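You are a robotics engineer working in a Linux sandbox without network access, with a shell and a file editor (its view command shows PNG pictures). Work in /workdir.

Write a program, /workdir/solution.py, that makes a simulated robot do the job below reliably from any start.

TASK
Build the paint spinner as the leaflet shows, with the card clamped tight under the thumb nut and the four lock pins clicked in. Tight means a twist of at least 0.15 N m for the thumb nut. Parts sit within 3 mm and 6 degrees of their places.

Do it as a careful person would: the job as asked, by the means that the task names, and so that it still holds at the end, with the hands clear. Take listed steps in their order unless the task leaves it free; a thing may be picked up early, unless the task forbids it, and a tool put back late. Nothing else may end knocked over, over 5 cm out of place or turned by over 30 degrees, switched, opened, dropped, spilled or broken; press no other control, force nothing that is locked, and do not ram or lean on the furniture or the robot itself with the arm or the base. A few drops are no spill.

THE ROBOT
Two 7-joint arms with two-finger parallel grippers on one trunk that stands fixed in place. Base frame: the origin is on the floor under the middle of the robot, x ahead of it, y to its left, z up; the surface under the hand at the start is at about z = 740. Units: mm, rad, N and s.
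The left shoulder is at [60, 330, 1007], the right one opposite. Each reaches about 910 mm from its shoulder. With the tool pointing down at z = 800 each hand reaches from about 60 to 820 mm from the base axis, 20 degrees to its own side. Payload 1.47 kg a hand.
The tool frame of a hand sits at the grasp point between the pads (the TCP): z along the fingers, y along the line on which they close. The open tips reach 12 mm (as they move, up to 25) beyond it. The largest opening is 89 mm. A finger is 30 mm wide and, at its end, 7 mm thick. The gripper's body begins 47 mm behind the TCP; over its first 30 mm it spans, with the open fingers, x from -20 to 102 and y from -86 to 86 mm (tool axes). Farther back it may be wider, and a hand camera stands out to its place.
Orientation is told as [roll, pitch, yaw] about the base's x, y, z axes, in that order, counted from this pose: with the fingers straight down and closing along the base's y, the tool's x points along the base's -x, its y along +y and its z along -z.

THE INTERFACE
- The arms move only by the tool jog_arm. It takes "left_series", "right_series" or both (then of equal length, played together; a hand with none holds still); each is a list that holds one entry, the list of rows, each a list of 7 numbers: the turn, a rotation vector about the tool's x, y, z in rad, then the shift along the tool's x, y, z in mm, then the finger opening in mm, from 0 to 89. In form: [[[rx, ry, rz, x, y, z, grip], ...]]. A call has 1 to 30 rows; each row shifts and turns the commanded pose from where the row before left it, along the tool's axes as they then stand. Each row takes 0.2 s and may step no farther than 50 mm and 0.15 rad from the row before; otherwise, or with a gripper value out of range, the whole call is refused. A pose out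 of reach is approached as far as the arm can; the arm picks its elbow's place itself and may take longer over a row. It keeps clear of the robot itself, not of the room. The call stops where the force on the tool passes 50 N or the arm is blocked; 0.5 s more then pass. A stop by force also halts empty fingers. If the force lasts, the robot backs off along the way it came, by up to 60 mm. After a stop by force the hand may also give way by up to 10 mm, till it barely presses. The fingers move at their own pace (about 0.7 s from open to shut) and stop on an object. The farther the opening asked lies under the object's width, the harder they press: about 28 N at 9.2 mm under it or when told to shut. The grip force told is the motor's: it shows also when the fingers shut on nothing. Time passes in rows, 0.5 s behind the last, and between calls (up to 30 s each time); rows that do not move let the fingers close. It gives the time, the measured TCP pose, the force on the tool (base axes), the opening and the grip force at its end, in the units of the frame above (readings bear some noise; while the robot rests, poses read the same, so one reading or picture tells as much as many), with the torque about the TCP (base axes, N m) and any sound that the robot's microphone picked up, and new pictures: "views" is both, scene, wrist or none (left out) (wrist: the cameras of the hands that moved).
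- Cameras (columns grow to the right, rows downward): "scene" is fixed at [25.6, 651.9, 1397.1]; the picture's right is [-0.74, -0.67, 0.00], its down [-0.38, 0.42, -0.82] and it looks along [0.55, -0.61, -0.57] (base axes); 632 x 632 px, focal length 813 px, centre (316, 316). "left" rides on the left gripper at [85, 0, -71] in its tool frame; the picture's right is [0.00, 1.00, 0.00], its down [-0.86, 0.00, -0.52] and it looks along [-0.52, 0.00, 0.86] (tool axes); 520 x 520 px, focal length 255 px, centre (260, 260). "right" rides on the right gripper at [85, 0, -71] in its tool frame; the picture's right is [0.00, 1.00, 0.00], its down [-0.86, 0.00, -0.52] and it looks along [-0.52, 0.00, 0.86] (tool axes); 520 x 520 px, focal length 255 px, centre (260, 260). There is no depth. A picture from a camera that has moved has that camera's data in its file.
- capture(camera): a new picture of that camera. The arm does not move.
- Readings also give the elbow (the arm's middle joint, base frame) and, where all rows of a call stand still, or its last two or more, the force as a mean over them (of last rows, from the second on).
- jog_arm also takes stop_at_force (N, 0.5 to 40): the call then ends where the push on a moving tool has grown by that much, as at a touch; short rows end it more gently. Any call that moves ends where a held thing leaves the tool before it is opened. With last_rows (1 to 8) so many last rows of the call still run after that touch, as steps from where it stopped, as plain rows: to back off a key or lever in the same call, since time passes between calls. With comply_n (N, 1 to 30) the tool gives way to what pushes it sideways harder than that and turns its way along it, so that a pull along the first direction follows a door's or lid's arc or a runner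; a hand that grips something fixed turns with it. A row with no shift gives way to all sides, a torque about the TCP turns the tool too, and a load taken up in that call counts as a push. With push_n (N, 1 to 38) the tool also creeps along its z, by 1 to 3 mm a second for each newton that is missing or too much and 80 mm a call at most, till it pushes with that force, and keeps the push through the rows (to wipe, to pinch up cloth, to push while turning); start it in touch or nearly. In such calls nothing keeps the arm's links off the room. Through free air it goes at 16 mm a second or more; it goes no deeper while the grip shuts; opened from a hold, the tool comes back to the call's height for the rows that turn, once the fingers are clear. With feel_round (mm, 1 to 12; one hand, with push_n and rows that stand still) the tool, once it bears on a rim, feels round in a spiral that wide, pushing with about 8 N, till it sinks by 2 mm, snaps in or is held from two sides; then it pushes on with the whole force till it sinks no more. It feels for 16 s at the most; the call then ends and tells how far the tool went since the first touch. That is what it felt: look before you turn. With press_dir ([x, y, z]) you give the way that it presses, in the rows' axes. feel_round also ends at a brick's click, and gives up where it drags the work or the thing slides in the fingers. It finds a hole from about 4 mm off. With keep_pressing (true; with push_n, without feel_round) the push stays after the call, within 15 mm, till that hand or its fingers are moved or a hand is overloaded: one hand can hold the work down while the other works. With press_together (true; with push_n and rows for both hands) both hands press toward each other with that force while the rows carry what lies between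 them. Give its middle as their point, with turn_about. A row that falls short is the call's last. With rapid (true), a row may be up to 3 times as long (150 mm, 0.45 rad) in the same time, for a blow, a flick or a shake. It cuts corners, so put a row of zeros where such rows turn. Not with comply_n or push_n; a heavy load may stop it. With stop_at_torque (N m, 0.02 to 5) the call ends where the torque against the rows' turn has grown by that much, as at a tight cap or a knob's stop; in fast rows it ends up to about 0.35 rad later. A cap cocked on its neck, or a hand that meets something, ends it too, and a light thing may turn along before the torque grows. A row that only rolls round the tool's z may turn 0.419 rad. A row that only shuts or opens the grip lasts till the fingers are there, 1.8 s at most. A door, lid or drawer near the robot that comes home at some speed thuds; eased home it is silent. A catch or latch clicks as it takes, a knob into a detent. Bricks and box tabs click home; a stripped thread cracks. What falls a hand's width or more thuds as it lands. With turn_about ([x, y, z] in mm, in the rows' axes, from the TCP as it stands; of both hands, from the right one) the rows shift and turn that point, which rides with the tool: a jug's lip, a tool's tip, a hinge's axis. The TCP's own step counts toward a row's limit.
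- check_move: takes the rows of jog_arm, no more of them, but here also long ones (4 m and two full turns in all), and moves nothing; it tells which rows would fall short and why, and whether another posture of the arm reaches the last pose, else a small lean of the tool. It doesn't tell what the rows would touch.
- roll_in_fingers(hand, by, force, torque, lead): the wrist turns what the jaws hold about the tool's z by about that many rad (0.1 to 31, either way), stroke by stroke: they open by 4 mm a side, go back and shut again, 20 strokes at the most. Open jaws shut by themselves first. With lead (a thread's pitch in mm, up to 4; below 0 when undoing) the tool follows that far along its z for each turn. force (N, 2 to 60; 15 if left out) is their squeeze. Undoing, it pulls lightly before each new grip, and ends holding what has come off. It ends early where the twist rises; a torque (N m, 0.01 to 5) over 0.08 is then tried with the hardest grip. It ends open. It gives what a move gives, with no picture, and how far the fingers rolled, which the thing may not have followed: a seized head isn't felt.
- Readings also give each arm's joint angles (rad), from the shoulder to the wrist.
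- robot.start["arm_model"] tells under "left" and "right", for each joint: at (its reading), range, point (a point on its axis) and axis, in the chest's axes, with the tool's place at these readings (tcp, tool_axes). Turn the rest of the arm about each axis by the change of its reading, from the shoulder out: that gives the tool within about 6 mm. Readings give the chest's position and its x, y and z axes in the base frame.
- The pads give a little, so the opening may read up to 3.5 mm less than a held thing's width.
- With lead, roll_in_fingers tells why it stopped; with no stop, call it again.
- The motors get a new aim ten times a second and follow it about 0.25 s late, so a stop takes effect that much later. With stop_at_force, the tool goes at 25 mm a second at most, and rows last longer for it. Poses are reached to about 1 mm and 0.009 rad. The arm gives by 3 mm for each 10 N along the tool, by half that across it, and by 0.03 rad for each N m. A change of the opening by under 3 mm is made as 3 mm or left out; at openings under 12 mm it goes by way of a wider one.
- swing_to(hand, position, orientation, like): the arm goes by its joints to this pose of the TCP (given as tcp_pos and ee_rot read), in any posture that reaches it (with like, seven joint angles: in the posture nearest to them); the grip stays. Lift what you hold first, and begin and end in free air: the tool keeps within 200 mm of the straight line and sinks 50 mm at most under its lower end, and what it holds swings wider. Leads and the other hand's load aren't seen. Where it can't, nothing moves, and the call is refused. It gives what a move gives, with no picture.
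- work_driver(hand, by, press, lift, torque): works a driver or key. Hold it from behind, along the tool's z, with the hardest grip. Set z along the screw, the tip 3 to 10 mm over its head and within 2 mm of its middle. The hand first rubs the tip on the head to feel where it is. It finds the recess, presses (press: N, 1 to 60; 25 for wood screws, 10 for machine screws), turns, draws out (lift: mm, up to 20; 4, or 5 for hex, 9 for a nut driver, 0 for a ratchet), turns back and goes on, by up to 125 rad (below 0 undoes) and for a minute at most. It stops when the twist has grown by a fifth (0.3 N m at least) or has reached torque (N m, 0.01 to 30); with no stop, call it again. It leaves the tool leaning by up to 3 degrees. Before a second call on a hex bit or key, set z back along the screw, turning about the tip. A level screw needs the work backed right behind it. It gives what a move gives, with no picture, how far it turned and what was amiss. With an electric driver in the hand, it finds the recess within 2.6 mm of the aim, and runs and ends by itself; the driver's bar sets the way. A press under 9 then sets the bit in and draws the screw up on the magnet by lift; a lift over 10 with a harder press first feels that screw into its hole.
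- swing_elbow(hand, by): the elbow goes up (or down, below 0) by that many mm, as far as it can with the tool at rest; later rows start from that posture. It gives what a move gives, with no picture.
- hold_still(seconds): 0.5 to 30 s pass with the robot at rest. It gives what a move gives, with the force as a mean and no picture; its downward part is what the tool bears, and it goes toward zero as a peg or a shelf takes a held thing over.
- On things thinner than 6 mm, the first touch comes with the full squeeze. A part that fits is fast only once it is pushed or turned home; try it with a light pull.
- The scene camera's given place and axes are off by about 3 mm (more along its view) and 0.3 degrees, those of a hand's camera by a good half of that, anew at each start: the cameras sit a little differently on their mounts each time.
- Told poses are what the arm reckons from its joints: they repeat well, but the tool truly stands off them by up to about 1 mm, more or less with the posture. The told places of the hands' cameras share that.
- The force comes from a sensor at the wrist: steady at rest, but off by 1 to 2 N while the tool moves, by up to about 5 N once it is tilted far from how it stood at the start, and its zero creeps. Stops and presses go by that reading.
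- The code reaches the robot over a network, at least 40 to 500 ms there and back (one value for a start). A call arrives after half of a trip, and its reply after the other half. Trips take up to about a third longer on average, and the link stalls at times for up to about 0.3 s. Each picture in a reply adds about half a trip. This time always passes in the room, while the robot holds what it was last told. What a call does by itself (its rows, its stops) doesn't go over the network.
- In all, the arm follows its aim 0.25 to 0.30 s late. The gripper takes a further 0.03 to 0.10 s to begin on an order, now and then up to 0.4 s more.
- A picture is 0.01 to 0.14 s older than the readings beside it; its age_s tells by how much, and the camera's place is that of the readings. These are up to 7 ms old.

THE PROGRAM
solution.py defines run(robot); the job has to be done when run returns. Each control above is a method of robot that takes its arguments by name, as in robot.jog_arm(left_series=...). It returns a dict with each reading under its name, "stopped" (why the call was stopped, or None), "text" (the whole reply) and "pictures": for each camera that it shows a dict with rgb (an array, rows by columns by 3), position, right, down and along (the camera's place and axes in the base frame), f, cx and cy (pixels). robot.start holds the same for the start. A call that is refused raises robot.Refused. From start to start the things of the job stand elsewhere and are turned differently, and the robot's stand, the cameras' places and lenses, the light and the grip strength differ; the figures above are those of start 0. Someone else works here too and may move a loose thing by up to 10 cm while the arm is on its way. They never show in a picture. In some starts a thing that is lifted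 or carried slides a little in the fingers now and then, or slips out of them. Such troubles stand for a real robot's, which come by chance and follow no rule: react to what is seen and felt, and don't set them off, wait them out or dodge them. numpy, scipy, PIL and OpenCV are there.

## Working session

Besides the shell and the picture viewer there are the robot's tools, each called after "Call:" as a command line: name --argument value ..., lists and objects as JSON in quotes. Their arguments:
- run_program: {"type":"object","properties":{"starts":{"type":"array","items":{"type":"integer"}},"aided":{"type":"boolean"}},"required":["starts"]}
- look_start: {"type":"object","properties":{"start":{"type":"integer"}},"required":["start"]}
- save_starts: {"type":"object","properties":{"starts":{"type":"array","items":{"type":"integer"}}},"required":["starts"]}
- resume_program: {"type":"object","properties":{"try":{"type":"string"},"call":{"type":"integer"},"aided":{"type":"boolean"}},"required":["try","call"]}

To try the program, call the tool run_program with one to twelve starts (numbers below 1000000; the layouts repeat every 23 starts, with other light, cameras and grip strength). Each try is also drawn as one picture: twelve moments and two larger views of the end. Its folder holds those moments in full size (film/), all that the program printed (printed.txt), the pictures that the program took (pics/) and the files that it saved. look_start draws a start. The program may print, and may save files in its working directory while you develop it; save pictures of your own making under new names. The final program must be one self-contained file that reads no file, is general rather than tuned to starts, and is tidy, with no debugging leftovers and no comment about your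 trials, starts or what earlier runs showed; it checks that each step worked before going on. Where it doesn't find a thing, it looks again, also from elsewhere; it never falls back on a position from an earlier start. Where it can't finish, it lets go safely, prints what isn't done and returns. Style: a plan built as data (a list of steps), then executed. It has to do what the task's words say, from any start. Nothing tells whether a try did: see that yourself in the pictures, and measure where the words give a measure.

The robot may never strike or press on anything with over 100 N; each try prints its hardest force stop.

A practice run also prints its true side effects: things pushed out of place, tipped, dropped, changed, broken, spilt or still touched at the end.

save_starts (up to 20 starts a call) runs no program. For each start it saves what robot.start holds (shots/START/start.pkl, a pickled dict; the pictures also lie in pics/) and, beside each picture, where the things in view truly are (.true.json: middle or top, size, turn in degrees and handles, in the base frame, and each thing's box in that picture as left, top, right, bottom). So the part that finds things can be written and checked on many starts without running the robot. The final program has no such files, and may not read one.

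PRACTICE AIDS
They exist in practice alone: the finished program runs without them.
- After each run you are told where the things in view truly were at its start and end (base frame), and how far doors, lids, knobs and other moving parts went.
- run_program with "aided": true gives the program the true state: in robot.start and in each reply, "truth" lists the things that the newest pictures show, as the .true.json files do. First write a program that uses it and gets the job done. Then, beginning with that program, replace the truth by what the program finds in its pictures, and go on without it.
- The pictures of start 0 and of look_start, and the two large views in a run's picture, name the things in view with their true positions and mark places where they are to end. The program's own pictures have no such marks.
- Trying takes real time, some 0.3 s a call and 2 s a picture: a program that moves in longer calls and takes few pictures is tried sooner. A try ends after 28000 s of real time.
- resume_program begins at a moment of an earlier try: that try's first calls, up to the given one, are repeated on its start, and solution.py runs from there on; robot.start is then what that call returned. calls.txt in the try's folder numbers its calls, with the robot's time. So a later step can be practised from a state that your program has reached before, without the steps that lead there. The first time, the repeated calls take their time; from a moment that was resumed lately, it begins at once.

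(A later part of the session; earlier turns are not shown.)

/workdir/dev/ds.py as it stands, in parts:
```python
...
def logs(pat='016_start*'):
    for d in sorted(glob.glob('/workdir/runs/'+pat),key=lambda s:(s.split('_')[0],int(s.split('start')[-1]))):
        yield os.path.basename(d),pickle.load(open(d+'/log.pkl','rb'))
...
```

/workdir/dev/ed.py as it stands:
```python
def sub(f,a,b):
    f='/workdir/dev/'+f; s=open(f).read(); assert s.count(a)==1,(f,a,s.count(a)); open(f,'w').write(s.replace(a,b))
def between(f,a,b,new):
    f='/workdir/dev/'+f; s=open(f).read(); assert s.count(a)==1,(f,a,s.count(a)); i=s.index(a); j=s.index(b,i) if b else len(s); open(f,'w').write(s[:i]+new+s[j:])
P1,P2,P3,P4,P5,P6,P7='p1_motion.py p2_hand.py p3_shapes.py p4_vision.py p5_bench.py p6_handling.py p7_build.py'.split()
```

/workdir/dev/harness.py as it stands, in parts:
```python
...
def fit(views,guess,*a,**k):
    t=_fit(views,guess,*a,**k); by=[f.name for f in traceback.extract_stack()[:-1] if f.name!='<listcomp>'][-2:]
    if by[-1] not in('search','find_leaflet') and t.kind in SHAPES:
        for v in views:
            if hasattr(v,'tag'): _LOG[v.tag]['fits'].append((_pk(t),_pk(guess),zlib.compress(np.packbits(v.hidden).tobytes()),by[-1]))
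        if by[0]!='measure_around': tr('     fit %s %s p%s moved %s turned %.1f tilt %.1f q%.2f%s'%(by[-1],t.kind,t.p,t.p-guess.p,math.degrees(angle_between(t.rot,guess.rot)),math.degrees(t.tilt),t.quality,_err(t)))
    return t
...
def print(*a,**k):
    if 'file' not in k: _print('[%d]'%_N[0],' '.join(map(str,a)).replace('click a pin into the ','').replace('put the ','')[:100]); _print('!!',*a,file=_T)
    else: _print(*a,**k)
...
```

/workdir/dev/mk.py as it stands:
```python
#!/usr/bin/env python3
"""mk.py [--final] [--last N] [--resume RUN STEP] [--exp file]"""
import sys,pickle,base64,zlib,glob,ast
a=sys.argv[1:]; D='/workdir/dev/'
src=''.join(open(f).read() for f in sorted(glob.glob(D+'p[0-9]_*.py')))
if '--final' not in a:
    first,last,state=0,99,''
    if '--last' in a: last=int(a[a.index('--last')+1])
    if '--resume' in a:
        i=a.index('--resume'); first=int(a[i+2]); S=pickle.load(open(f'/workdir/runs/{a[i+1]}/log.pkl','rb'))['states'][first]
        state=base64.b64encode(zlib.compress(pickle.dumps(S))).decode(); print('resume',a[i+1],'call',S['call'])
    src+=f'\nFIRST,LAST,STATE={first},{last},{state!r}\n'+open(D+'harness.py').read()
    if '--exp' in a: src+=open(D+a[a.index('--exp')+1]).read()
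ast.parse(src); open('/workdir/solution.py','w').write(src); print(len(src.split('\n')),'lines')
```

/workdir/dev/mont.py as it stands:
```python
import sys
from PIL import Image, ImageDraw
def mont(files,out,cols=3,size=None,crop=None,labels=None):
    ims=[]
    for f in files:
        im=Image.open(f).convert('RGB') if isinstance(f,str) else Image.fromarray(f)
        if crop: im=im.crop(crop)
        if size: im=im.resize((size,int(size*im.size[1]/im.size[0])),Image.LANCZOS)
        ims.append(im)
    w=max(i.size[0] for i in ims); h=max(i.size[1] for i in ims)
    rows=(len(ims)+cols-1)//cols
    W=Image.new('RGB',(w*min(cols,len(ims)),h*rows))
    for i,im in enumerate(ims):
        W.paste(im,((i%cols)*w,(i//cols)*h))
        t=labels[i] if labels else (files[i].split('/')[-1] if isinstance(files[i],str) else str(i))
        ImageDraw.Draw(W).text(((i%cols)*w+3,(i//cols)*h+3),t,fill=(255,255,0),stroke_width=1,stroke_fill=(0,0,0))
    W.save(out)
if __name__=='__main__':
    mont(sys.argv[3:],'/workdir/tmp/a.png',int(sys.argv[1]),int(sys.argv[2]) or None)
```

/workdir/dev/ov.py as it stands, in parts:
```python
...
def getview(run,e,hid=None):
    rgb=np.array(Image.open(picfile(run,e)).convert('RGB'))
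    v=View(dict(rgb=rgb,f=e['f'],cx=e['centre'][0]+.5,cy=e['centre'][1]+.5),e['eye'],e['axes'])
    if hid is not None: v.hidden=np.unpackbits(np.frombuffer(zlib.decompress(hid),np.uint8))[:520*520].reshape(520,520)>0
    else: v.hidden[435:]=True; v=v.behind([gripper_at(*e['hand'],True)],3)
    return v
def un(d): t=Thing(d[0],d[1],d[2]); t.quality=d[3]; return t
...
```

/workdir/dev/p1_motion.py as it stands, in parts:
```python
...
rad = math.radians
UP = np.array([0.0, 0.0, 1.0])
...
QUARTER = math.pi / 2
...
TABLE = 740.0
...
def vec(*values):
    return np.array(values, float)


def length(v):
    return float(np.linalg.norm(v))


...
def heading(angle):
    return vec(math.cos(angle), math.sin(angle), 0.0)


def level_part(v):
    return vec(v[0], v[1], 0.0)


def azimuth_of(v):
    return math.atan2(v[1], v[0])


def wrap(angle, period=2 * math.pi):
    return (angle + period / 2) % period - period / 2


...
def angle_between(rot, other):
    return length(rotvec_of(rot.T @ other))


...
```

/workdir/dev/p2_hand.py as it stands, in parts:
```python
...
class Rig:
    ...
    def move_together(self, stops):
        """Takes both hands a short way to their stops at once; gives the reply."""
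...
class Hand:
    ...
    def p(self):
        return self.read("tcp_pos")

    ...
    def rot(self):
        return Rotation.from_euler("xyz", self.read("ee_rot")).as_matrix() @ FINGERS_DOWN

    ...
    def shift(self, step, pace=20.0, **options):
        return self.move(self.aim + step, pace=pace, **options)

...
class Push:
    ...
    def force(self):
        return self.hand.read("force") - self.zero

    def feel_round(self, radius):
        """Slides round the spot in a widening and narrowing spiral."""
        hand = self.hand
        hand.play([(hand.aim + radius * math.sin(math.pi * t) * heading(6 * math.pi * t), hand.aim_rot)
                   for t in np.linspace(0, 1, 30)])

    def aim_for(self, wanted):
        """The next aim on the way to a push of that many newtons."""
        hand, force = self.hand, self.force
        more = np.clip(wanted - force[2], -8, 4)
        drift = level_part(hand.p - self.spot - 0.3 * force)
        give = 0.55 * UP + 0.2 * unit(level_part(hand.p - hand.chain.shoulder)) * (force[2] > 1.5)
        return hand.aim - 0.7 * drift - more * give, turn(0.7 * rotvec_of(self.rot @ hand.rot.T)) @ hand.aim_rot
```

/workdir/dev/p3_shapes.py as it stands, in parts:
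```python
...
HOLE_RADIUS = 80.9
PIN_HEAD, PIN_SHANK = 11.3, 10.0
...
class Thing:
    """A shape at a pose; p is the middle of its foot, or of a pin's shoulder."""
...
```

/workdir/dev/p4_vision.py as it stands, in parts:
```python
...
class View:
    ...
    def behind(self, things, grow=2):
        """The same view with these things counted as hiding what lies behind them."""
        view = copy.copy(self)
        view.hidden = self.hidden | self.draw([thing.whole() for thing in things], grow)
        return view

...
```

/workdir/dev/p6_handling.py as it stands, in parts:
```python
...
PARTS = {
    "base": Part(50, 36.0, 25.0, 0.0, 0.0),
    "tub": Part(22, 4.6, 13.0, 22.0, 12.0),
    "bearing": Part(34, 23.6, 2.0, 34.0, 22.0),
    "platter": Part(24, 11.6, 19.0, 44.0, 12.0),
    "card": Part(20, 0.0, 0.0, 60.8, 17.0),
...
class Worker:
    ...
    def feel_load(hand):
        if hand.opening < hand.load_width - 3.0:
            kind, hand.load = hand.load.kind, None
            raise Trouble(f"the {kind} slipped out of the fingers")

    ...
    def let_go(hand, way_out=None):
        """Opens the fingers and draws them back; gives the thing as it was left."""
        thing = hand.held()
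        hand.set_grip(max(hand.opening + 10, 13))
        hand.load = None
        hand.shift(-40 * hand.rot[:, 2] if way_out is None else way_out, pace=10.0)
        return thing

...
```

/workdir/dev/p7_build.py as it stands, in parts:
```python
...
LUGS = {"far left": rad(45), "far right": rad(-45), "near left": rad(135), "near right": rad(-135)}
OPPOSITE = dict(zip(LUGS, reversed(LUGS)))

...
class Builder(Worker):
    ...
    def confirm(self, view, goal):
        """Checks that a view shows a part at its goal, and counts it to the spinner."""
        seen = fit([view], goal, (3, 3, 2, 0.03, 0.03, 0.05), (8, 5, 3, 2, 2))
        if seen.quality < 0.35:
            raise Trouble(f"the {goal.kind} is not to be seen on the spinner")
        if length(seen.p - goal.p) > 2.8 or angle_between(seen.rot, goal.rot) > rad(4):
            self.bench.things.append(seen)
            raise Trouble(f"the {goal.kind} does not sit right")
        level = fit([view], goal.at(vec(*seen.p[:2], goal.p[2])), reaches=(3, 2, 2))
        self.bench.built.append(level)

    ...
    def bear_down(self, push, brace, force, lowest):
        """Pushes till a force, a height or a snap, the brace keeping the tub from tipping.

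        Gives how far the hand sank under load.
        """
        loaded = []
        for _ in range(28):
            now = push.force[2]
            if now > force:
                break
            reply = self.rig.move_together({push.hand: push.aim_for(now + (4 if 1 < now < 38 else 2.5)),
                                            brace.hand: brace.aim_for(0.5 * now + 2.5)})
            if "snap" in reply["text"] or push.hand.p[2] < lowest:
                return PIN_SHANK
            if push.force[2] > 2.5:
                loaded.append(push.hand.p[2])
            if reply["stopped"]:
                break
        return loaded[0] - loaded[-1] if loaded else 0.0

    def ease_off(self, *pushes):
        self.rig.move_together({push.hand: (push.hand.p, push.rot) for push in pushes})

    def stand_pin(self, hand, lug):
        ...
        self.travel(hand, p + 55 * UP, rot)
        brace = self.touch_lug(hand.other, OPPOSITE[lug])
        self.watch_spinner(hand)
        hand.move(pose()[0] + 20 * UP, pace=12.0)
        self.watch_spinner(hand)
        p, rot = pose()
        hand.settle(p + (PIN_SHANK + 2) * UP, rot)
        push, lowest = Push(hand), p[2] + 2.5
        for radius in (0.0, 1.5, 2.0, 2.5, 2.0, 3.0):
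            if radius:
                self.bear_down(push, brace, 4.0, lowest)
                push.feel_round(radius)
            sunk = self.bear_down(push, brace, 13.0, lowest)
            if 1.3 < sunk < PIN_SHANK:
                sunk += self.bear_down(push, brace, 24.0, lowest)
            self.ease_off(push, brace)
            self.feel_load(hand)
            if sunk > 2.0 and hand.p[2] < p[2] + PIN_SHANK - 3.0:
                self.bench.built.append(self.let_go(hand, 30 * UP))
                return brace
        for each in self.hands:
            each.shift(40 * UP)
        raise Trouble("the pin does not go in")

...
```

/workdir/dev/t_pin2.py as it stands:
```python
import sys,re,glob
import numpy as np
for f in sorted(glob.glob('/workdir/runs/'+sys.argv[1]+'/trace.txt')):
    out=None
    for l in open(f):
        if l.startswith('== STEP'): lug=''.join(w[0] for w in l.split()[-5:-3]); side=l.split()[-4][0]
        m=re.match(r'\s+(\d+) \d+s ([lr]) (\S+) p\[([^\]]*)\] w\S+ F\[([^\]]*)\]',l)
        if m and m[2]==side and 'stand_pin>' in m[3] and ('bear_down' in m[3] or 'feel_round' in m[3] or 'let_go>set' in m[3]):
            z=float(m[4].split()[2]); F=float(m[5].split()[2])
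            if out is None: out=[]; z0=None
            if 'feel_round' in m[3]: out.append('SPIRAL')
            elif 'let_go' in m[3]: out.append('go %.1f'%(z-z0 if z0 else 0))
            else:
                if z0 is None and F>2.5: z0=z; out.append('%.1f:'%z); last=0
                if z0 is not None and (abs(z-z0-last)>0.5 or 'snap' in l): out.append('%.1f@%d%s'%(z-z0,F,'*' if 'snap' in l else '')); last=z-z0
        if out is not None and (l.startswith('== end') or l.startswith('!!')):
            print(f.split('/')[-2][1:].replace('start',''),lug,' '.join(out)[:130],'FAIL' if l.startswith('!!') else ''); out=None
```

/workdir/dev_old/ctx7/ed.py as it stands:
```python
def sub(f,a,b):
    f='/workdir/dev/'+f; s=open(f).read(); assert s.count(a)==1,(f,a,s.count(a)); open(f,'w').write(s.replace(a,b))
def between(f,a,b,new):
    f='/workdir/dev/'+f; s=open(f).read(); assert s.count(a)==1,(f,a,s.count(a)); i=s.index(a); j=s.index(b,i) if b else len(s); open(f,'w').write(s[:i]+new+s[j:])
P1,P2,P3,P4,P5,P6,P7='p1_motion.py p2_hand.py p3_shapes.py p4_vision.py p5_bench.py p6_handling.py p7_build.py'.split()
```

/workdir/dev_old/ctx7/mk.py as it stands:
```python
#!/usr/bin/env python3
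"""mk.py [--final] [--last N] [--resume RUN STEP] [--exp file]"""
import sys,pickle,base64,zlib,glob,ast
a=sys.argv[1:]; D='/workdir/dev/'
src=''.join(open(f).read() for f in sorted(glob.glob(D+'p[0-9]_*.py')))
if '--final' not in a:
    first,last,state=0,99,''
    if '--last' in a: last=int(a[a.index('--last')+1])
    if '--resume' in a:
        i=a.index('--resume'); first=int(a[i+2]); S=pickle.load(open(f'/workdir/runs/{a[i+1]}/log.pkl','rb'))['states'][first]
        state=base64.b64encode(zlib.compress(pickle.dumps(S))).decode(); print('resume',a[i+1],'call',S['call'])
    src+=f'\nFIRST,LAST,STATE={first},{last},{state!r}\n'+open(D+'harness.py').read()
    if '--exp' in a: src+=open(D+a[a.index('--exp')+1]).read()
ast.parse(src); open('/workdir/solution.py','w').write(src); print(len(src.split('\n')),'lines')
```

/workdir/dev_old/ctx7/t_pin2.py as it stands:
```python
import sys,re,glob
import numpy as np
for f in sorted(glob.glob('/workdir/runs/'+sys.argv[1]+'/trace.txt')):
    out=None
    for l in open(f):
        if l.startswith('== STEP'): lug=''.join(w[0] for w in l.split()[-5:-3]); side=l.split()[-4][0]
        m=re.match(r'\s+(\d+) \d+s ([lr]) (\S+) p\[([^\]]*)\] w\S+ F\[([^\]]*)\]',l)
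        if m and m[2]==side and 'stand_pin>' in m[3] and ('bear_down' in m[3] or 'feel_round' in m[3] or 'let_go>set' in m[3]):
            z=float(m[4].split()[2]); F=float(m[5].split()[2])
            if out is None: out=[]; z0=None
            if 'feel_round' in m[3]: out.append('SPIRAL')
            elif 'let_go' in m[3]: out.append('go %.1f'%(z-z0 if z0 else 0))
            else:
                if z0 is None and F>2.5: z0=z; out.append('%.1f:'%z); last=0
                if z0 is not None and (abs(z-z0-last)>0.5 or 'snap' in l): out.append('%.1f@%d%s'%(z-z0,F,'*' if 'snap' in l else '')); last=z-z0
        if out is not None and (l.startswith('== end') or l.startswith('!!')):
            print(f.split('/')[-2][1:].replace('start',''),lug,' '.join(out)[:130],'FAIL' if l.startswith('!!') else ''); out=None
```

```bash
cd /workdir && cp -r dev dev_old/ctx8 2>/dev/null; cd dev && cat > _e.py <<'E'
from ed import *
between(P2,'    def feel_round(self, radius):','    def aim_for(','''    def slide_to(self, spot):
        """Goes over to another spot, barely touching."""
        self.spot = spot
        self.hand.shift(level_part(spot - self.hand.p) + 0.4 * max(0.0, self.force[2] - 1.5) * UP, pace=0.5)

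''')
sub(P7,'''        loaded = []
        for _ in range(28):
            now = push.force[2]
            if now > force:
                break
            reply =''','''        loaded = []
        for _ in range(28):
            now = push.force[2]
            if now > 2.5:
                loaded.append(push.hand.p[2])
            if now > force or self.rig.reading["stopped"] and loaded:
                break
            reply =''')
sub(P7,'''            if push.force[2] > 2.5:
                loaded.append(push.hand.p[2])
            if reply["stopped"]:
                break
''','')
between(P7,'        for radius in (0.0, 1.5, 2.0, 2.5, 2.0, 3.0):','        for each in self.hands:','''        for spot in [push.spot + offset @ rot.T for offset in PIN_PROBES]:
            push.slide_to(spot)
            sunk = self.bear_down(push, brace, 13.5, lowest)
            if 1.6 < sunk < PIN_SHANK:
                sunk += self.bear_down(push, brace, 19.0, lowest)
            self.ease_off(push, brace)
            self.feel_load(hand)
            if sunk > 2.7 and hand.p[2] < p[2] + PIN_SHANK - 3.0:
                self.bench.built.append(self.let_go(hand, 30 * UP))
                return brace
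''')
sub(P7,'''OPPOSITE = dict''','''PIN_PROBES = [np.zeros(3), *(2.2 * heading(rad(a)) for a in (90, 30, -30, -90, -150, 150)),
              *(3.4 * heading(rad(a)) for a in (120, 60, 0, -60, -120, 180))]
OPPOSITE = dict''')
sub(P7,'''        if length(seen.p - goal.p) > 2.8 or angle_between(seen.rot, goal.rot) > rad(4):
''','''        if (length(seen.p - goal.p) > max(2.8, 0.35 * PARTS[goal.kind].entry)
                or angle_between(seen.rot, goal.rot) > rad(4)):
''')
E
python3 _e.py && sed -n '/def bear_down/,/def ease_off/p' p7_build.py && sed -i "s/'feel_round' in m\[3\]/'slide_to' in m[3]/g; s/out.append('SPIRAL')/out.append('>')/" t_pin2.py && python3 mk.py --resume 038_start40 10 --last 11
```

```text
    def bear_down(self, push, brace, force, lowest):
        """Pushes till a force, a height or a snap, the brace keeping the tub from tipping.

        Gives how far the hand sank under load.
        """
        loaded = []
        for _ in range(28):
            now = push.force[2]
            if now > 2.5:
                loaded.append(push.hand.p[2])
            if now > force or self.rig.reading["stopped"] and loaded:
                break
            reply = self.rig.move_together({push.hand: push.aim_for(now + (4 if 1 < now < 38 else 2.5)),
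                                            brace.hand: brace.aim_for(0.5 * now + 2.5)})
            if "snap" in reply["text"] or push.hand.p[2] < lowest:
                return PIN_SHANK
        return loaded[0] - loaded[-1] if loaded else 0.0

    def ease_off(self, *pushes):
resume 038_start40 call 390
2161 lines
```

```bash
cd /workdir/dev && cat > _e.py <<'E'
from ed import *
between(P7,'''        loaded = []
        for _ in range(28):''','    def ease_off','''        loaded = []
        for _ in range(28):
            now = push.force[2]
            if now > 2.5:
                loaded.append(push.hand.p[2])
            if now > force:
                break
            reply = self.rig.move_together({push.hand: push.aim_for(now + (4 if 1 < now < 38 else 2.5)),
                                            brace.hand: brace.aim_for(0.5 * now + 2.5)})
            if "snap" in reply["text"] or push.hand.p[2] < lowest:
                return PIN_SHANK
            if reply["stopped"]:
                break
        return loaded[0] - push.hand.p[2] if loaded else 0.0

''')
E
python3 _e.py && python3 mk.py --resume 038_start40 10 --last 11
```

```text
resume 038_start40 call 390
2163 lines
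```

Call:
resume_program --try "038_start40" --call 390 --aided true

```text
start 40: the program ran to its end; ended at 877 s after 174 calls; force stops 0; side effects: none; picture: runs/040_start40/film.png
truly, at the start (base frame, mm): spinner base middle [716.0, 47.0, 768.0], turned -19.0 degrees; drip tub middle [730.0, 346.0, 755.0], turned -2.0 degrees; thrust bearing middle [609.0, 458.0, 745.0], turned 162.0 degrees; spinner platter middle [565.0, 337.0, 757.0], turned 81.0 degrees; spin card middle [551.0, -66.0, 759.0], turned -101.0 degrees; splash collar middle [834.0, -149.0, 759.0], turned -156.0 degrees; thumb nut middle [670.0, -190.0, 747.0], turned -177.0 degrees; lock pin middle [658.0, 162.0, 747.0], turned -175.0 degrees; lock pin middle [594.0, -229.0, 747.0], turned -23.0 degrees; lock pin middle [653.0, 241.0, 747.0], turned 94.0 degrees; lock pin middle [575.0, 207.0, 747.0], turned 42.0 degrees; platter rest middle [555.0, 275.0, 749.0], turned -90.0 degrees; pin holder middle [555.0, 100.0, 748.0], turned -90.0 degrees; card rest middle [551.0, -66.0, 749.0], turned -101.0 degrees
truly, at the end (base frame, mm): spinner base middle [505.0, -211.0, 768.0], turned -90.0 degrees; drip tub middle [504.0, -211.0, 777.0], turned 0.0 degrees; spin card middle [504.0, -210.0, 802.0], turned -162.0 degrees; splash collar middle [504.0, -212.0, 807.0], turned -90.0 degrees; thumb nut middle [505.0, -210.0, 810.0], turned 125.0 degrees; lock pin middle [658.0, 162.0, 747.0], turned -175.0 degrees; lock pin middle [562.0, -154.0, 797.0], turned -29.0 degrees; lock pin middle [561.0, -269.0, 797.0], turned 17.0 degrees; lock pin middle [575.0, 207.0, 747.0], turned 42.0 degrees; card rest middle [551.0, -67.0, 749.0], turned -100.0 degrees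; pin holder middle [555.0, 100.0, 748.0], turned -90.0 degrees
[564] The paint spinner is built.
calls 564 time 876.7
```

```bash
cd /workdir && python3 dev/t_pin2.py '040_*'; awk '/== STEP 10/,/== STEP 11/' runs/040_start40/trace.txt | grep -E " l .*stand_pin>(slide|bear|ease)|!!" | sed 's/T\[[^]]*\]//;s/q\[[^]]*\]//;s/stand_pin>//;s/>move_together//;s/  */ /g' | cut -c1-100 | head -70
```

```text
40_40 fl > 832.9: -0.6@13 > -1.2@6 -2.3@8 -3.2@9 -3.9@14 -4.7@18 go -6.2 
40_40 fr > 832.0: -1.1@9 -2.5@11 -3.2@13 -3.9@16 go -5.2 
 434 674s l slide_to>shift p[ 566.8 -147.7 835.9] w13.7 F[-0.7 -0.9 1. ] 
 435 676s l bear_down p[ 566.5 -147.6 835. ] w13.7 F[-0.6 -1.2 0.9] 
 436 678s l bear_down p[ 567.2 -148.3 834.2] w13.7 F[-0.9 -1.1 0.8] 
 437 680s l bear_down p[ 567.4 -148.2 833.2] w13.7 F[-0.2 -1. 2.3] 
 438 682s l bear_down p[ 567.1 -147.8 832.9] w13.7 F[-0.1 -2. 4.6] 
 439 684s l bear_down p[ 566.8 -147.5 832.8] w13.7 F[ 1.3 -2.6 5.4] 
 440 685s l bear_down p[ 567. -147.7 832.4] w13.7 F[-1.6 -0.4 9.3] 
 441 687s l bear_down p[ 566.7 -147.4 832.4] w13.7 F[ 0.3 -2.1 10.4] 
 442 689s l bear_down p[ 566.7 -147.6 832.3] w13.7 F[-0.5 -1.4 13.2] 
 443 691s l bear_down p[ 566.8 -147.9 832.1] w13.7 F[-1.2 -1. 15.4] 
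 444 693s l ease_off p[ 566.8 -147.7 832.5] w13.7 F[-0.2 -0.5 2.1] 
 445 694s l slide_to>shift p[ 567.9 -148.9 832.4] w13.7 F[-1.2 1. 3.4] 
 446 696s l bear_down p[ 567.9 -148.9 832.2] w13.7 F[-1.2 0.4 4.1] 
 447 698s l bear_down p[ 567.9 -148.9 831.7] w13.7 F[-1.3 -0.4 6.3] 
 448 700s l bear_down p[ 568.3 -149. 831.5] w13.7 F[-2.1 0.6 8.6] 
 449 702s l bear_down p[ 567.9 -149. 830.6] w13.7 F[-0.5 -1.9 8.6] 
 450 704s l bear_down p[ 568. -148.9 829.7] w13.7 F[ 0.4 -1.5 9.7] 
 451 706s l bear_down p[ 568.1 -148.9 829.4] w13.7 F[-1.4 -1. 11.8] 
 452 708s l bear_down p[ 567.9 -149.1 829. ] w13.7 F[-1.3 0.3 14.4] 
 453 709s l bear_down p[ 568. -149. 828.7] w13.7 F[-0.6 -0.6 16.1] 
 454 711s l bear_down p[ 567.9 -148.8 828.2] w13.7 F[-0.8 -0.6 18. ] 
 455 713s l bear_down p[ 568. -148.8 827.8] w13.7 F[-1.8 0.4 20.3] 
 456 715s l ease_off p[ 567.7 -148.7 827.8] w13.7 F[ 0.1 -2.7 3.1] 
```

```bash
cd /workdir/dev && ls ../runs | tail -3 && sed -n '/def stand_pin/,/def lock/p' p7_build.py && python3 mk.py --resume 036_start8 10 --last 11
```

```text
038_start45
039_start40
040_start40
    def stand_pin(self, hand, lug):
        """Starts the pin that a hand holds in a lug's hole; gives the brace on the opposite lug."""
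        def pose():
            hole, rot = self.hole(lug)
            axes = rot @ hand.load.rot
            return hand.pose_for(Thing("pin", hole, turn_between(axes[:, 0], -UP) @ axes))

        p, rot = pose()
        self.travel(hand, p + 55 * UP, rot)
        brace = self.touch_lug(hand.other, OPPOSITE[lug])
        self.watch_spinner(hand)
        hand.move(pose()[0] + 20 * UP, pace=12.0)
        self.watch_spinner(hand)
        p, rot = pose()
        hand.settle(p + (PIN_SHANK + 2) * UP, rot)
        push, lowest = Push(hand), p[2] + 2.5
        for spot in [push.spot + offset @ rot.T for offset in PIN_PROBES]:
            push.slide_to(spot)
            sunk = self.bear_down(push, brace, 13.5, lowest)
            if 1.6 < sunk < PIN_SHANK:
                sunk += self.bear_down(push, brace, 19.0, lowest)
            self.ease_off(push, brace)
            self.feel_load(hand)
            if sunk > 2.7 and hand.p[2] < p[2] + PIN_SHANK - 3.0:
                self.bench.built.append(self.let_go(hand, 30 * UP))
                return brace
        for each in self.hands:
            each.shift(40 * UP)
        raise Trouble("the pin does not go in")

    def lock(self, lug):
resume 036_start8 call 363
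2163 lines
```

Call:
resume_program --try "036_start8" --call 363 --aided true

```text
start 8: the program ran to its end; ended at 1086 s after 277 calls; force stops 0; side effects: none; picture: runs/041_start8/film.png
truly, at the start (base frame, mm): spinner base middle [660.0, 29.0, 768.0], turned -91.0 degrees; drip tub middle [704.0, 231.0, 755.0], turned 51.0 degrees; thrust bearing middle [628.0, 385.0, 745.0], turned 92.0 degrees; spinner platter middle [516.0, 354.0, 757.0], turned -172.0 degrees; spin card middle [523.0, -137.0, 759.0], turned -101.0 degrees; splash collar middle [793.0, -130.0, 759.0], turned -102.0 degrees; thumb nut middle [586.0, -309.0, 747.0], turned 122.0 degrees; lock pin middle [515.0, 163.0, 747.0], turned -26.0 degrees; lock pin middle [517.0, 28.0, 747.0], turned 88.0 degrees; lock pin middle [459.0, 45.0, 747.0], turned 78.0 degrees; lock pin middle [784.0, 69.0, 747.0], turned -32.0 degrees; platter rest middle [555.0, 225.0, 749.0], turned -90.0 degrees; card rest middle [523.0, -137.0, 749.0], turned -101.0 degrees; pin holder middle [555.0, 50.0, 748.0], turned -90.0 degrees
truly, at the end (base frame, mm): spinner base middle [642.0, 0.0, 768.0], turned -90.0 degrees; drip tub middle [642.0, 0.0, 777.0], turned 0.0 degrees; spin card middle [642.0, -1.0, 802.0], turned -110.0 degrees; splash collar middle [642.0, 1.0, 807.0], turned -91.0 degrees; thumb nut middle [642.0, 0.0, 810.0], turned 114.0 degrees; lock pin middle [515.0, 163.0, 747.0], turned -26.0 degrees; lock pin middle [700.0, 57.0, 797.0], turned 168.0 degrees; lock pin middle [699.0, -57.0, 797.0], turned 46.0 degrees; lock pin middle [724.0, 402.0, 747.0], turned -91.0 degrees; pin holder middle [555.0, 50.0, 748.0], turned -90.0 degrees; platter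 rest middle [555.0, 225.0, 749.0], turned -90.0 degrees; card rest middle [523.0, -140.0, 749.0], turned -98.0 degrees; spinner leaflet middle [1010.0, 10.0, 873.0], turned -91.0 degrees
[608] far right lug: the pin has not clicked in
[640] The paint spinner is built.
calls 640 time 1085.4
```

```bash
cd /workdir; python3 dev/t_pin2.py '041_*'; awk '/== STEP 10/,/== STEP 11/' runs/041_start8/trace.txt | grep -E " l .*stand_pin>(slide|ease)|!!" | sed 's/T\[[^]]*\]//;s/q\[[^]]*\]//;s/stand_pin>//;s/>move_together//;s/  */ /g' | cut -c1-100 | head -40; cd dev; python3 mk.py --resume 038_start42 11 --last 11
```

```text
41_8 fl > 832.0: -1.1@6 -1.9@12 -2.6@17 -7.3@15* go -7.3 
41_8 fr > 833.6: > -0.7@10 > -1.3@16 > > -0.7@5 > -1.6@13 -2.4@16 > > > > > > -4.7@9 -5.7@15 -6.8@17 go -6.7 FAIL
 408 676s l slide_to>shift p[704.9 60.6 836.3] w13.9 F[ 0. -0.6 0.3] 
 423 705s l ease_off p[704.3 61.4 824.7] w13.9 F[ 0.5 -0.7 0.6] 
resume 038_start42 call 551
2163 lines
```

```bash
cd /workdir; grep "== end" runs/041_start8/trace.txt; ls -la --time-style=full-iso runs/041_start8 runs/040_start40 | grep -E "trace|film.png|calls"; awk '/== STEP 11/,/== end 11/' runs/041_start8/trace.txt | grep -E " r .*stand_pin>(slide|ease|bear)|!!|fit .* (pin|collar) " | sed 's/T\[[^]]*\]//;s/q\[[^]]*\]//;s/stand_pin>//;s/>move_together//;s/  */ /g' | cut -c1-125 | grep -v "q0.00" | awk 'NR>8' | awk '/bear_down/{last=$0; next} {if(last)print last; last=""; print}' | head -70
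```

```text
== end 10 ok=True call 438 t=728 real 581
== end 11 ok=True call 640 t=1085 real 3047
-rw-r--r--  1 agent agent  11423 1970-01-01 00:00:00.000000000 +0000 calls.txt
-rw-r--r--  1 agent agent 920750 1970-01-01 00:00:00.000000000 +0000 film.png
-rw-r--r--  1 agent agent  34771 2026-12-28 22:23:49.852554222 +0000 trace.txt
-rw-r--r--  1 agent agent   12980 1970-01-01 00:00:00.000000000 +0000 calls.txt
-rw-r--r--  1 agent agent 1172068 1970-01-01 00:00:00.000000000 +0000 film.png
-rw-r--r--  1 agent agent   62693 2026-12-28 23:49:55.836743034 +0000 trace.txt
 fit pass_pin pin p[490.7 -0.19 916.44] moved [ 0.57 -0.36 1.57] turned 0.4 tilt 44.4 q0.64 err [ 0.7 -0.7 0.9] tilt45 dyaw 0
 fit note_load pin p[490.56 -0.3 916.32] moved [-0.14 -0.12 -0.12] turned 0.0 tilt 44.4 q0.92 err [ 0.6 -0.8 0.8] tilt46 dyaw
 fit follow_spinner collar p[640.57 0.03 787. ] moved [0.34 0.12 0. ] turned 0.4 tilt 0.0 q0.79 err [ 0.6 -1. 0.4] tilt0 dyaw
 fit <genexpr> pin p[695.87 -57.13 851.98] moved [ 0.01 0.01 -0.15] turned 0.0 tilt 89.8 q0.92 err [-0.1 -0.1 0.6] tilt0 dyaw
 fit <genexpr> pin p[695.87 -57.13 851.88] moved [0.01 0.01 2.76] turned 0.0 tilt 89.8 q0.92 err [-0.1 -0.1 0.5] tilt0 dyaw -
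 fit follow_spinner collar p[640.49 0.4 787. ] moved [-0.07 0.37 0. ] turned 0.2 tilt 0.0 q0.67 err [ 0.5 -0.6 0.4] tilt0 dya
 fit <genexpr> pin p[696.27 -58.03 816. ] moved [ 0. 0. -0.13] turned 0.0 tilt 89.8 q0.96 err [ 0.3 -0. 0.6] tilt0 dyaw -34.9
 fit <genexpr> pin p[696.27 -58.03 815.9 ] moved [-0.01 -0.01 2.77] turned 0.0 tilt 89.8 q0.96 err [ 0.3 -0. 0.6] tilt0 dyaw 
 fit follow_spinner collar p[640.46 0.01 787. ] moved [-0.03 -0.39 0. ] turned 0.1 tilt 0.0 q0.72 err [ 0.5 -1. 0.4] tilt0 dy
 484 801s r slide_to>shift p[702.7 -64. 836.1] w13.9 F[-0.4 0. 0.7] 
 492 817s r bear_down p[702.2 -64.3 833.1] w13.9 F[-0.1 0.5 14.5] 
 493 819s r ease_off p[701.9 -64.5 833.4] w13.9 F[2. 0.1 1.1] 
 494 820s r slide_to>shift p[701.7 -64.6 833.4] w13.9 F[2.5 0.3 1.8] 
 500 832s r bear_down p[700.9 -65.2 832.4] w13.9 F[ 0.3 0.5 16.1] 
 501 834s r ease_off p[700.9 -65.2 832.5] w13.9 F[ 0.4 -0.3 3.3] 
 502 836s r slide_to>shift p[701.3 -65.3 832.6] w13.9 F[-2.4 0.4 4.3] 
 507 846s r bear_down p[702.2 -65. 832.3] w13.9 F[-3.6 2.9 16.3] 
 508 848s r ease_off p[702.2 -64.9 832.4] w13.9 F[-0.8 -0.6 4.6] 
 509 850s r slide_to>shift p[702.7 -64.8 832.7] w13.9 F[-3.9 -1. 5. ] 
 514 859s r bear_down p[703.7 -64.1 832.6] w13.9 F[-3.4 1.1 16.1] 
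 515 861s r ease_off p[703.6 -64.1 832.8] w13.9 F[0.1 0. 5. ] 
 516 863s r slide_to>shift p[704. -63.9 832.9] w13.9 F[-3.1 -1.5 3.8] 
 521 873s r bear_down p[703.9 -63.4 832.7] w13.9 F[-0.3 -2.4 14.4] 
 522 875s r ease_off p[704. -63.5 832.8] w13.9 F[-2.1 -0.3 4.2] 
 523 877s r slide_to>shift p[703.7 -63.5 833. ] w13.9 F[ 1. -2.3 1.6] 
 530 890s r bear_down p[701.5 -61.5 831.2] w13.9 F[-0.4 -2. 16.4] 
 531 892s r ease_off p[701.4 -60.7 831.3] w13.9 F[-2.4 -1.9 4.5] 
 532 894s r slide_to>shift p[700.8 -62. 831.3] w13.9 F[-0.8 2.4 2.3] 
 537 904s r bear_down p[700.4 -62.5 831. ] w13.9 F[-0.7 3. 14.5] 
 538 906s r ease_off p[700.9 -62.2 831.1] w13.9 F[-3.3 -1.1 6. ] 
 539 908s r slide_to>shift p[700. -62.7 831.2] w13.9 F[0.4 2.7 1.9] 
 544 918s r bear_down p[699.6 -63.5 831.1] w13.9 F[-1.5 3.4 14.7] 
 545 920s r ease_off p[699.8 -63.2 831.1] w13.9 F[-3.7 -1.3 6.1] 
 546 923s r slide_to>shift p[700.2 -63.3 831.1] w13.9 F[-4.4 2.1 3.6] 
 551 933s r bear_down p[700.9 -64.9 831.4] w13.9 F[-3.4 7.3 14.9] 
 552 935s r ease_off p[701.9 -64.6 831.3] w13.9 F[-5.5 -1.8 6.9] 
 553 937s r slide_to>shift p[702.7 -64.1 831.7] w13.9 F[-6.3 0.5 5.3] 
 558 947s r bear_down p[703.2 -64.6 831.5] w13.9 F[-4.7 4.9 15.5] 
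 559 949s r ease_off p[703.6 -64.2 831.3] w13.9 F[-4.7 -1.6 7.2] 
 560 951s r slide_to>shift p[704.6 -63.6 831.6] w13.9 F[-7.1 -2.6 6.4] 
 565 961s r bear_down p[704.7 -63.2 831.3] w13.9 F[-4.8 0.3 16.1] 
 566 963s r ease_off p[704.7 -63.2 831. ] w13.9 F[-4.6 -1.4 7.1] 
 567 965s r slide_to>shift p[704.7 -62.9 831.1] w13.9 F[-2.9 -2.7 4.6] 
 577 985s r bear_down p[702.4 -60. 826.5] w13.9 F[-2.8 -0.1 22.8] 
 578 987s r ease_off p[702.7 -59.7 826.6] w13.9 F[-5. -1.8 8.2] 
 fit follow_spinner collar p[642.66 -0.14 787. ] moved [ 2.2 -0.15 0. ] turned 0.7 tilt 0.0 q0.73 err [ 0.7 -0.1 -0.6] tilt0 
 fit touch_lug pin p[697.26 -54.25 801.2 ] moved [-2.16 -1.35 1.73] turned 0.4 tilt 89.4 q0.57 err [ 0.3 0.7 -0.1] tilt21 dya
!! click a pin into the far right lug: the pin has not clicked in
 fit follow_spinner collar p[642.57 -0.65 787. ] moved [-0.09 -0.51 0. ] turned 0.1 tilt 0.0 q0.82 err [ 0.6 -0.7 0.4] tilt0 
 fit follow_spinner collar p[642.97 -0.4 787. ] moved [0.39 0.25 0. ] turned 0.1 tilt 0.0 q0.63 err [ 1. -0.4 0.4] tilt0 dyaw
 fit touch_lug pin p[698.62 -55.12 799.84] moved [-1.24 -2.1 -2.19] turned 0.3 tilt 89.5 q0.65 err [-0.4 1.9 -0.5] tilt6 dyaw
```

```bash
cd /workdir && grep -h "== end" runs/040_start40/trace.txt; echo; grep -h "== end 1[0-3]" runs/038_start40/trace.txt runs/038_start27/trace.txt; uptime; ps aux --sort=-%cpu | head -5; ls -la --time-style=full-iso runs/039_start40/trace.txt runs/038_start*/trace.txt solution.py
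```

```text
== end 10 ok=True call 480 t=749 real 803
== end 11 ok=True call 564 t=877 real 633

== end 10 ok=True call 674 t=1132 real 4744
== end 11 ok=True call 748 t=1248 real 544
== end 12 ok=True call 838 t=1393 real 344
== end 13 ok=True call 943 t=1559 real 341
== end 10 ok=True call 452 t=746 real 748
== end 11 ok=True call 528 t=873 real 882
== end 12 ok=True call 601 t=995 real 345
== end 13 ok=True call 673 t=1115 real 341
 23:50:41 up 19:33,  0 users,  load average: 0.00, 0.01, 0.00
USER       PID %CPU %MEM    VSZ   RSS TTY      STAT START   TIME COMMAND
root         1  0.3  0.3  67336 14260 ?        S<Ll 04:16   3:44 /process_api --firecracker-init --addr 0.0.0.0:2024 --max-ws-buffer-size 32768 --block-local-connections --log-vsock-port 5002 --control-vsock-port 5001 --listen-vsock-port 2024 --tcp-readiness-only --auth-required
root      8550  0.1  0.0      0     0 ?        I    21:54   0:13 [kdamond.0]
root        15  0.0  0.0      0     0 ?        I    04:16   0:06 [rcu_preempt]
-rw-r--r-- 1 agent agent  30488 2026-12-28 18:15:12.252008995 +0000 runs/038_start24/trace.txt
-rw-r--r-- 1 agent agent 119161 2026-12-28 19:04:20.268116743 +0000 runs/038_start27/trace.txt
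-rw-r--r-- 1 agent agent 117589 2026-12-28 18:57:53.276102599 +0000 runs/038_start31/trace.txt
-rw-r--r-- 1 agent agent  49946 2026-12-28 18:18:32.388016310 +0000 runs/038_start32/trace.txt
-rw-r--r-- 1 agent agent  30997 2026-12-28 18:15:50.056010377 +0000 runs/038_start33/trace.txt
-rw-r--r-- 1 agent agent 127672 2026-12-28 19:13:30.912136869 +0000 runs/038_start37/trace.txt
-rw-r--r-- 1 agent agent 115337 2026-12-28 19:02:42.744113179 +0000 runs/038_start38/trace.txt
-rw-r--r-- 1 agent agent 178208 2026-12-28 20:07:26.916255142 +0000 runs/038_start40/trace.txt
-rw-r--r-- 1 agent agent 150921 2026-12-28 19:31:58.636177355 +0000 runs/038_start42/trace.txt
-rw-r--r-- 1 agent agent 113807 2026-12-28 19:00:21.832108028 +0000 runs/038_start45/trace.txt
-rw-r--r-- 1 agent agent  84899 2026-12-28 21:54:51.812490698 +0000 runs/039_start40/trace.txt
-rw-r--r-- 1 agent agent 102750 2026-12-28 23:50:14.834715507 +0000 solution.py
```

```bash
cd /workdir && for r in 038_start40 038_start42 036_start8; do echo $r; awk '/== STEP 9/,/== end 9/' runs/$r/trace.txt | grep -vE "q0.00|look #|travel|park" | sed 's/T\[[^]]*\]//;s/q\[[^]]*\]//;s/  */ /g;s/stopped in row.*/STOP/' | cut -c1-135 | awk '/note_load/{f=1} f' | awk '/genexpr/{if(!g)print; g=1; next} {g=0; print}' | tail -22; done
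```

```text
038_start40
 fit note_load collar p[ 833.88 -149.47 740.13] moved [ 0.66 -0.41 0.12] turned 0.0 tilt 0.0 q0.66 err [ 0.9 -0.5 -1.5] tilt2 dyaw 0.5
 fit note_load collar p[ 833.28 -149.54 741.42] moved [ 0.07 -0.48 1.42] turned 1.5 tilt 1.4 q0.94 err [-0. -0.1 -0.2] tilt2 dyaw 0.2
 375 589s r take_for>take>shift p[ 786.2 -104.9 812.1] w5.2 F[ 0.4 0.8 -0.6] 
 fit <genexpr> collar p[ 621.49 -159.27 838.38] moved [ 0.11 -0.02 0.86] turned 0.0 tilt 0.2 q0.95 err [ 0.5 -1.2 -0.3] tilt1 dyaw -0.6
 fit follow_spinner tub p[ 504.68 -211.43 762. ] moved [-0.28 -0.71 0. ] turned 0.2 tilt 0.0 q0.49 err [-0.3 -1.4 0. ] tilt0 dyaw 0.1
 380 598s r _run_module_as_main>seat p[ 445.6 -236.2 850.5] w5.2 F[ 1.3 1. -0.1] 
 fit <genexpr> collar p[ 504.51 -210.8 801.15] moved [0.25 0.03 0.73] turned 0.0 tilt 0.2 q0.79 err [ 0.5 -0.9 -0.5] tilt1 dyaw -0.1
 383 600s r seat>lower_in>settle p[ 445.8 -236.3 845. ] w5.2 F[1.2 0.7 0.2] 
 384 601s r seat>lower_in>settle p[ 446.2 -236.8 845.1] w5.2 F[1.3 1.2 0.2] 
 385 605s r seat>lower_in>shift p[ 445.8 -237.2 838.6] w5.2 F[1. 1.1 0.1] 
 386 606s r seat>lower_in>shift p[ 445.7 -237.3 837.2] w5.2 F[1.5 0.5 1.2] STOP
 387 607s r seat>let_go>set_grip p[ 445.6 -237.3 837.1] w14.8 F[1.6 0.8 0.8] 
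 388 609s r seat>let_go>shift p[ 445.4 -237.7 881.7] w14.8 F[1.3 0.7 0.5] 
 fit confirm collar p[ 504.6 -212. 786.55] moved [-0.08 -0.56 -0.45] turned 0.4 tilt 0.4 q0.82 err [ 0.5 0.1 -0.1] tilt0 dyaw 0.2
 fit confirm collar p[ 504.35 -212.08 787. ] moved [-0.25 -0.08 0. ] turned 0.0 tilt 0.0 q0.81 err [ 0.3 -0.1 0.4] tilt0 dyaw 0.2
== end 9 ok=True call 390 t=610 real 52
038_start42
 fit note_load collar p[ 845.59 -157.49 740.38] moved [ 0.7 -0.12 0.38] turned 0.0 tilt 0.0 q0.64 err [ 0.6 0.5 -1.3] tilt1 dyaw 0.0
 fit note_load collar p[ 844.89 -157.75 742.36] moved [ 0.01 -0.38 2.35] turned 1.0 tilt 1.0 q0.94 err [-0.2 -0.1 0.7] tilt1 dyaw 0.2
 456 706s r take_for>take>shift p[ 823.3 -218.9 812.1] w5.2 F[-0.6 0.5 -0.2] 
 fit <genexpr> collar p[420.36 -66.44 834.87] moved [-0.31 -0.05 -3.59] turned 0.0 tilt 0.3 q0.45 err [ 0.5 0.6 -0.8] tilt2 dyaw 0.4
 fit check_load collar p[419.93 -67.53 836. ] moved [-0.75 -1.13 -2.46] turned 1.4 tilt 1.5 q0.87 err [ 0.2 -0.1 0.3] tilt2 dyaw 0.0
 fit follow_spinner tub p[550.79 -80.48 762. ] moved [1.52 0.49 0. ] turned 0.2 tilt 0.0 q0.66 err [ 0.8 -0.5 0. ] tilt0 dyaw 0.4
 461 717s r _run_module_as_main>seat p[612.1 -87.5 852. ] w4.9 F[-0.2 0.7 0.1] 
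 fit <genexpr> collar p[548.45 -80.46 800.7 ] moved [ 0.04 0.03 -0.26] turned 0.0 tilt 0.3 q0.88 err [ 0.5 -0.4 1.1] tilt1 dyaw -0.5
 464 720s r seat>lower_in>settle p[614.7 -88.2 846.5] w4.9 F[-0.2 0.7 0.4] 
 465 720s r seat>lower_in>settle p[614.6 -88.2 846.1] w4.9 F[0.2 0.9 0.4] 
 466 724s r seat>lower_in>shift p[614.9 -88. 840.5] w4.9 F[0.1 0.9 1.9] 
 467 726s r seat>lower_in>shift p[615. -88.1 840.5] w4.9 F[-0.2 1.1 2.3] STOP
 468 727s r seat>let_go>set_grip p[614.9 -88.1 840.4] w14.7 F[-0.1 0.7 1. ] 
 469 728s r seat>let_go>shift p[615.7 -88.3 886.4] w14.7 F[0. 0.8 1.1] 
 fit confirm collar p[551.22 -80.78 787.42] moved [ 0.44 -0.3 0.42] turned 0.8 tilt 0.8 q0.72 err [0.5 0.2 0.8] tilt0 dyaw -0.7
 fit confirm collar p[551.09 -80.67 787. ] moved [-0.14 0.12 0. ] turned 0.3 tilt 0.0 q0.67 err [0.1 0.3 0.4] tilt0 dyaw -0.8
== end 9 ok=True call 471 t=730 real 60
036_start8
 fit note_load collar p[ 794.92 -130.6 740.39] moved [ 1.44 -0.78 0.39] turned 0.0 tilt 0.0 q0.64 err [-0.1 0.4 -0.3] tilt1 dyaw 1.3
 348 585s r seat>take>shift p[ 778.5 -192.4 812.6] w5.1 F[-0.5 -0.1 -1. ] 
 fit <genexpr> collar p[647.2 128.4 838.85] moved [ 0.01 -0.08 1.15] turned 0.0 tilt 0.3 q0.62 err [ 0.1 -0.5 0.2] tilt0 dyaw 2.2
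 fit follow_spinner tub p[640.5 0.88 762. ] moved [0.33 0.42 0. ] turned 0.0 tilt 0.0 q0.42 err [0.5 0.9 0. ] tilt0 dyaw 0.2
 353 595s r _run_module_as_main>seat p[637.1 -63. 849.9] w5.1 F[-0.5 0.2 -0.7] 
 fit <genexpr> collar p[640.92 0.41 801.34] moved [ 0. -0.2 0.02] turned 0.0 tilt 0.3 q0.61 err [-0.1 -0.5 0.7] tilt0 dyaw 2.1
 356 597s r seat>lower_in>settle p[637.2 -62.7 843.3] w5.1 F[-0.6 0.2 -0.8] 
 357 598s r seat>lower_in>settle p[637.2 -62.7 843.1] w5.1 F[-0.6 0. -0.8] 
 358 602s r seat>lower_in>shift p[637.4 -63. 837. ] w5.1 F[-0.4 0. 1.4] 
 359 604s r seat>lower_in>shift p[637.3 -63.1 837. ] w5.1 F[0. 0.4 0.6] STOP
 360 605s r seat>let_go>set_grip p[637.2 -63.2 836.9] w15.0 F[-0.5 0.2 -0.3] 
 361 607s r seat>let_go>shift p[637.7 -63.3 881.7] w15.0 F[-0.6 0. -0.4] 
 fit confirm collar p[640.83 0.77 787.04] moved [ 0.33 -0.11 0.04] turned 1.8 tilt 0.3 q0.75 err [-0.3 -0.2 0.4] tilt0 dyaw -0.6
 fit confirm collar p[640.74 0.84 787. ] moved [-0.09 0.07 0. ] turned 1.8 tilt 0.0 q0.76 err [-0.3 -0.2 0.4] tilt0 dyaw -0.6
== end 9 ok=True call 363 t=608 real 49
```

```bash
cd /workdir && cat > dev/t_mis3.py <<'E'
import sys,re; sys.path.insert(0,'/workdir/dev')
from ov import *
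R={}
for name,d in logs(sys.argv[1]):
    if 12 not in d['states']: continue
    c0=d['states'][12]['call']
    for i,e in enumerate(d['log']):
        if e['call']<c0 or e['by'][-1]!='watch_spinner': continue
        f=[x for x in e['fits'] if x[0][0]=='collar']
        if not f: continue
        col=un(f[0][0]); v=getview(name,e,f[0][2])
        tub=Thing('tub',vec(*col.p[:2],TABLE+22),col.rot)
        t=fit([v.behind([col],grow=1)],tub,(2,2,0,0,0,0.03),(4,3,2,2))
        az=azimuth_of(e['hand'][0]-col.p); a=az-wrap(az-col.yaw-rad(45),QUARTER); a2=a+wrap(t.yaw-col.yaw,QUARTER)
        m=(t.p+HOLE_RADIUS*heading(a2)-col.p-HOLE_RADIUS*heading(a))
        R.setdefault((e['side'],round(math.degrees(a)/45)*45),[]).append((m@heading(a),m@heading(a+QUARTER),math.degrees(a2-a),t.quality))
for k,v in sorted(R.items()): print(k,len(v),np.round(np.mean(v,0),2),np.round(np.std(v,0),2))
E
python3 dev/t_mis3.py '03[5-8]_*'
```

```text
('left', 45) 15 [-0.19 -0.38 -0.01  0.35] [0.34 0.34 0.18 0.03]
('left', 135) 48 [ 0.3   0.13 -0.3   0.6 ] [0.4  0.52 0.25 0.07]
('right', -135) 45 [ 0.   -0.35  0.13  0.56] [0.32 0.35 0.25 0.06]
('right', -45) 16 [-0.51  0.3   0.03  0.34] [0.24 0.36 0.18 0.04]
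```

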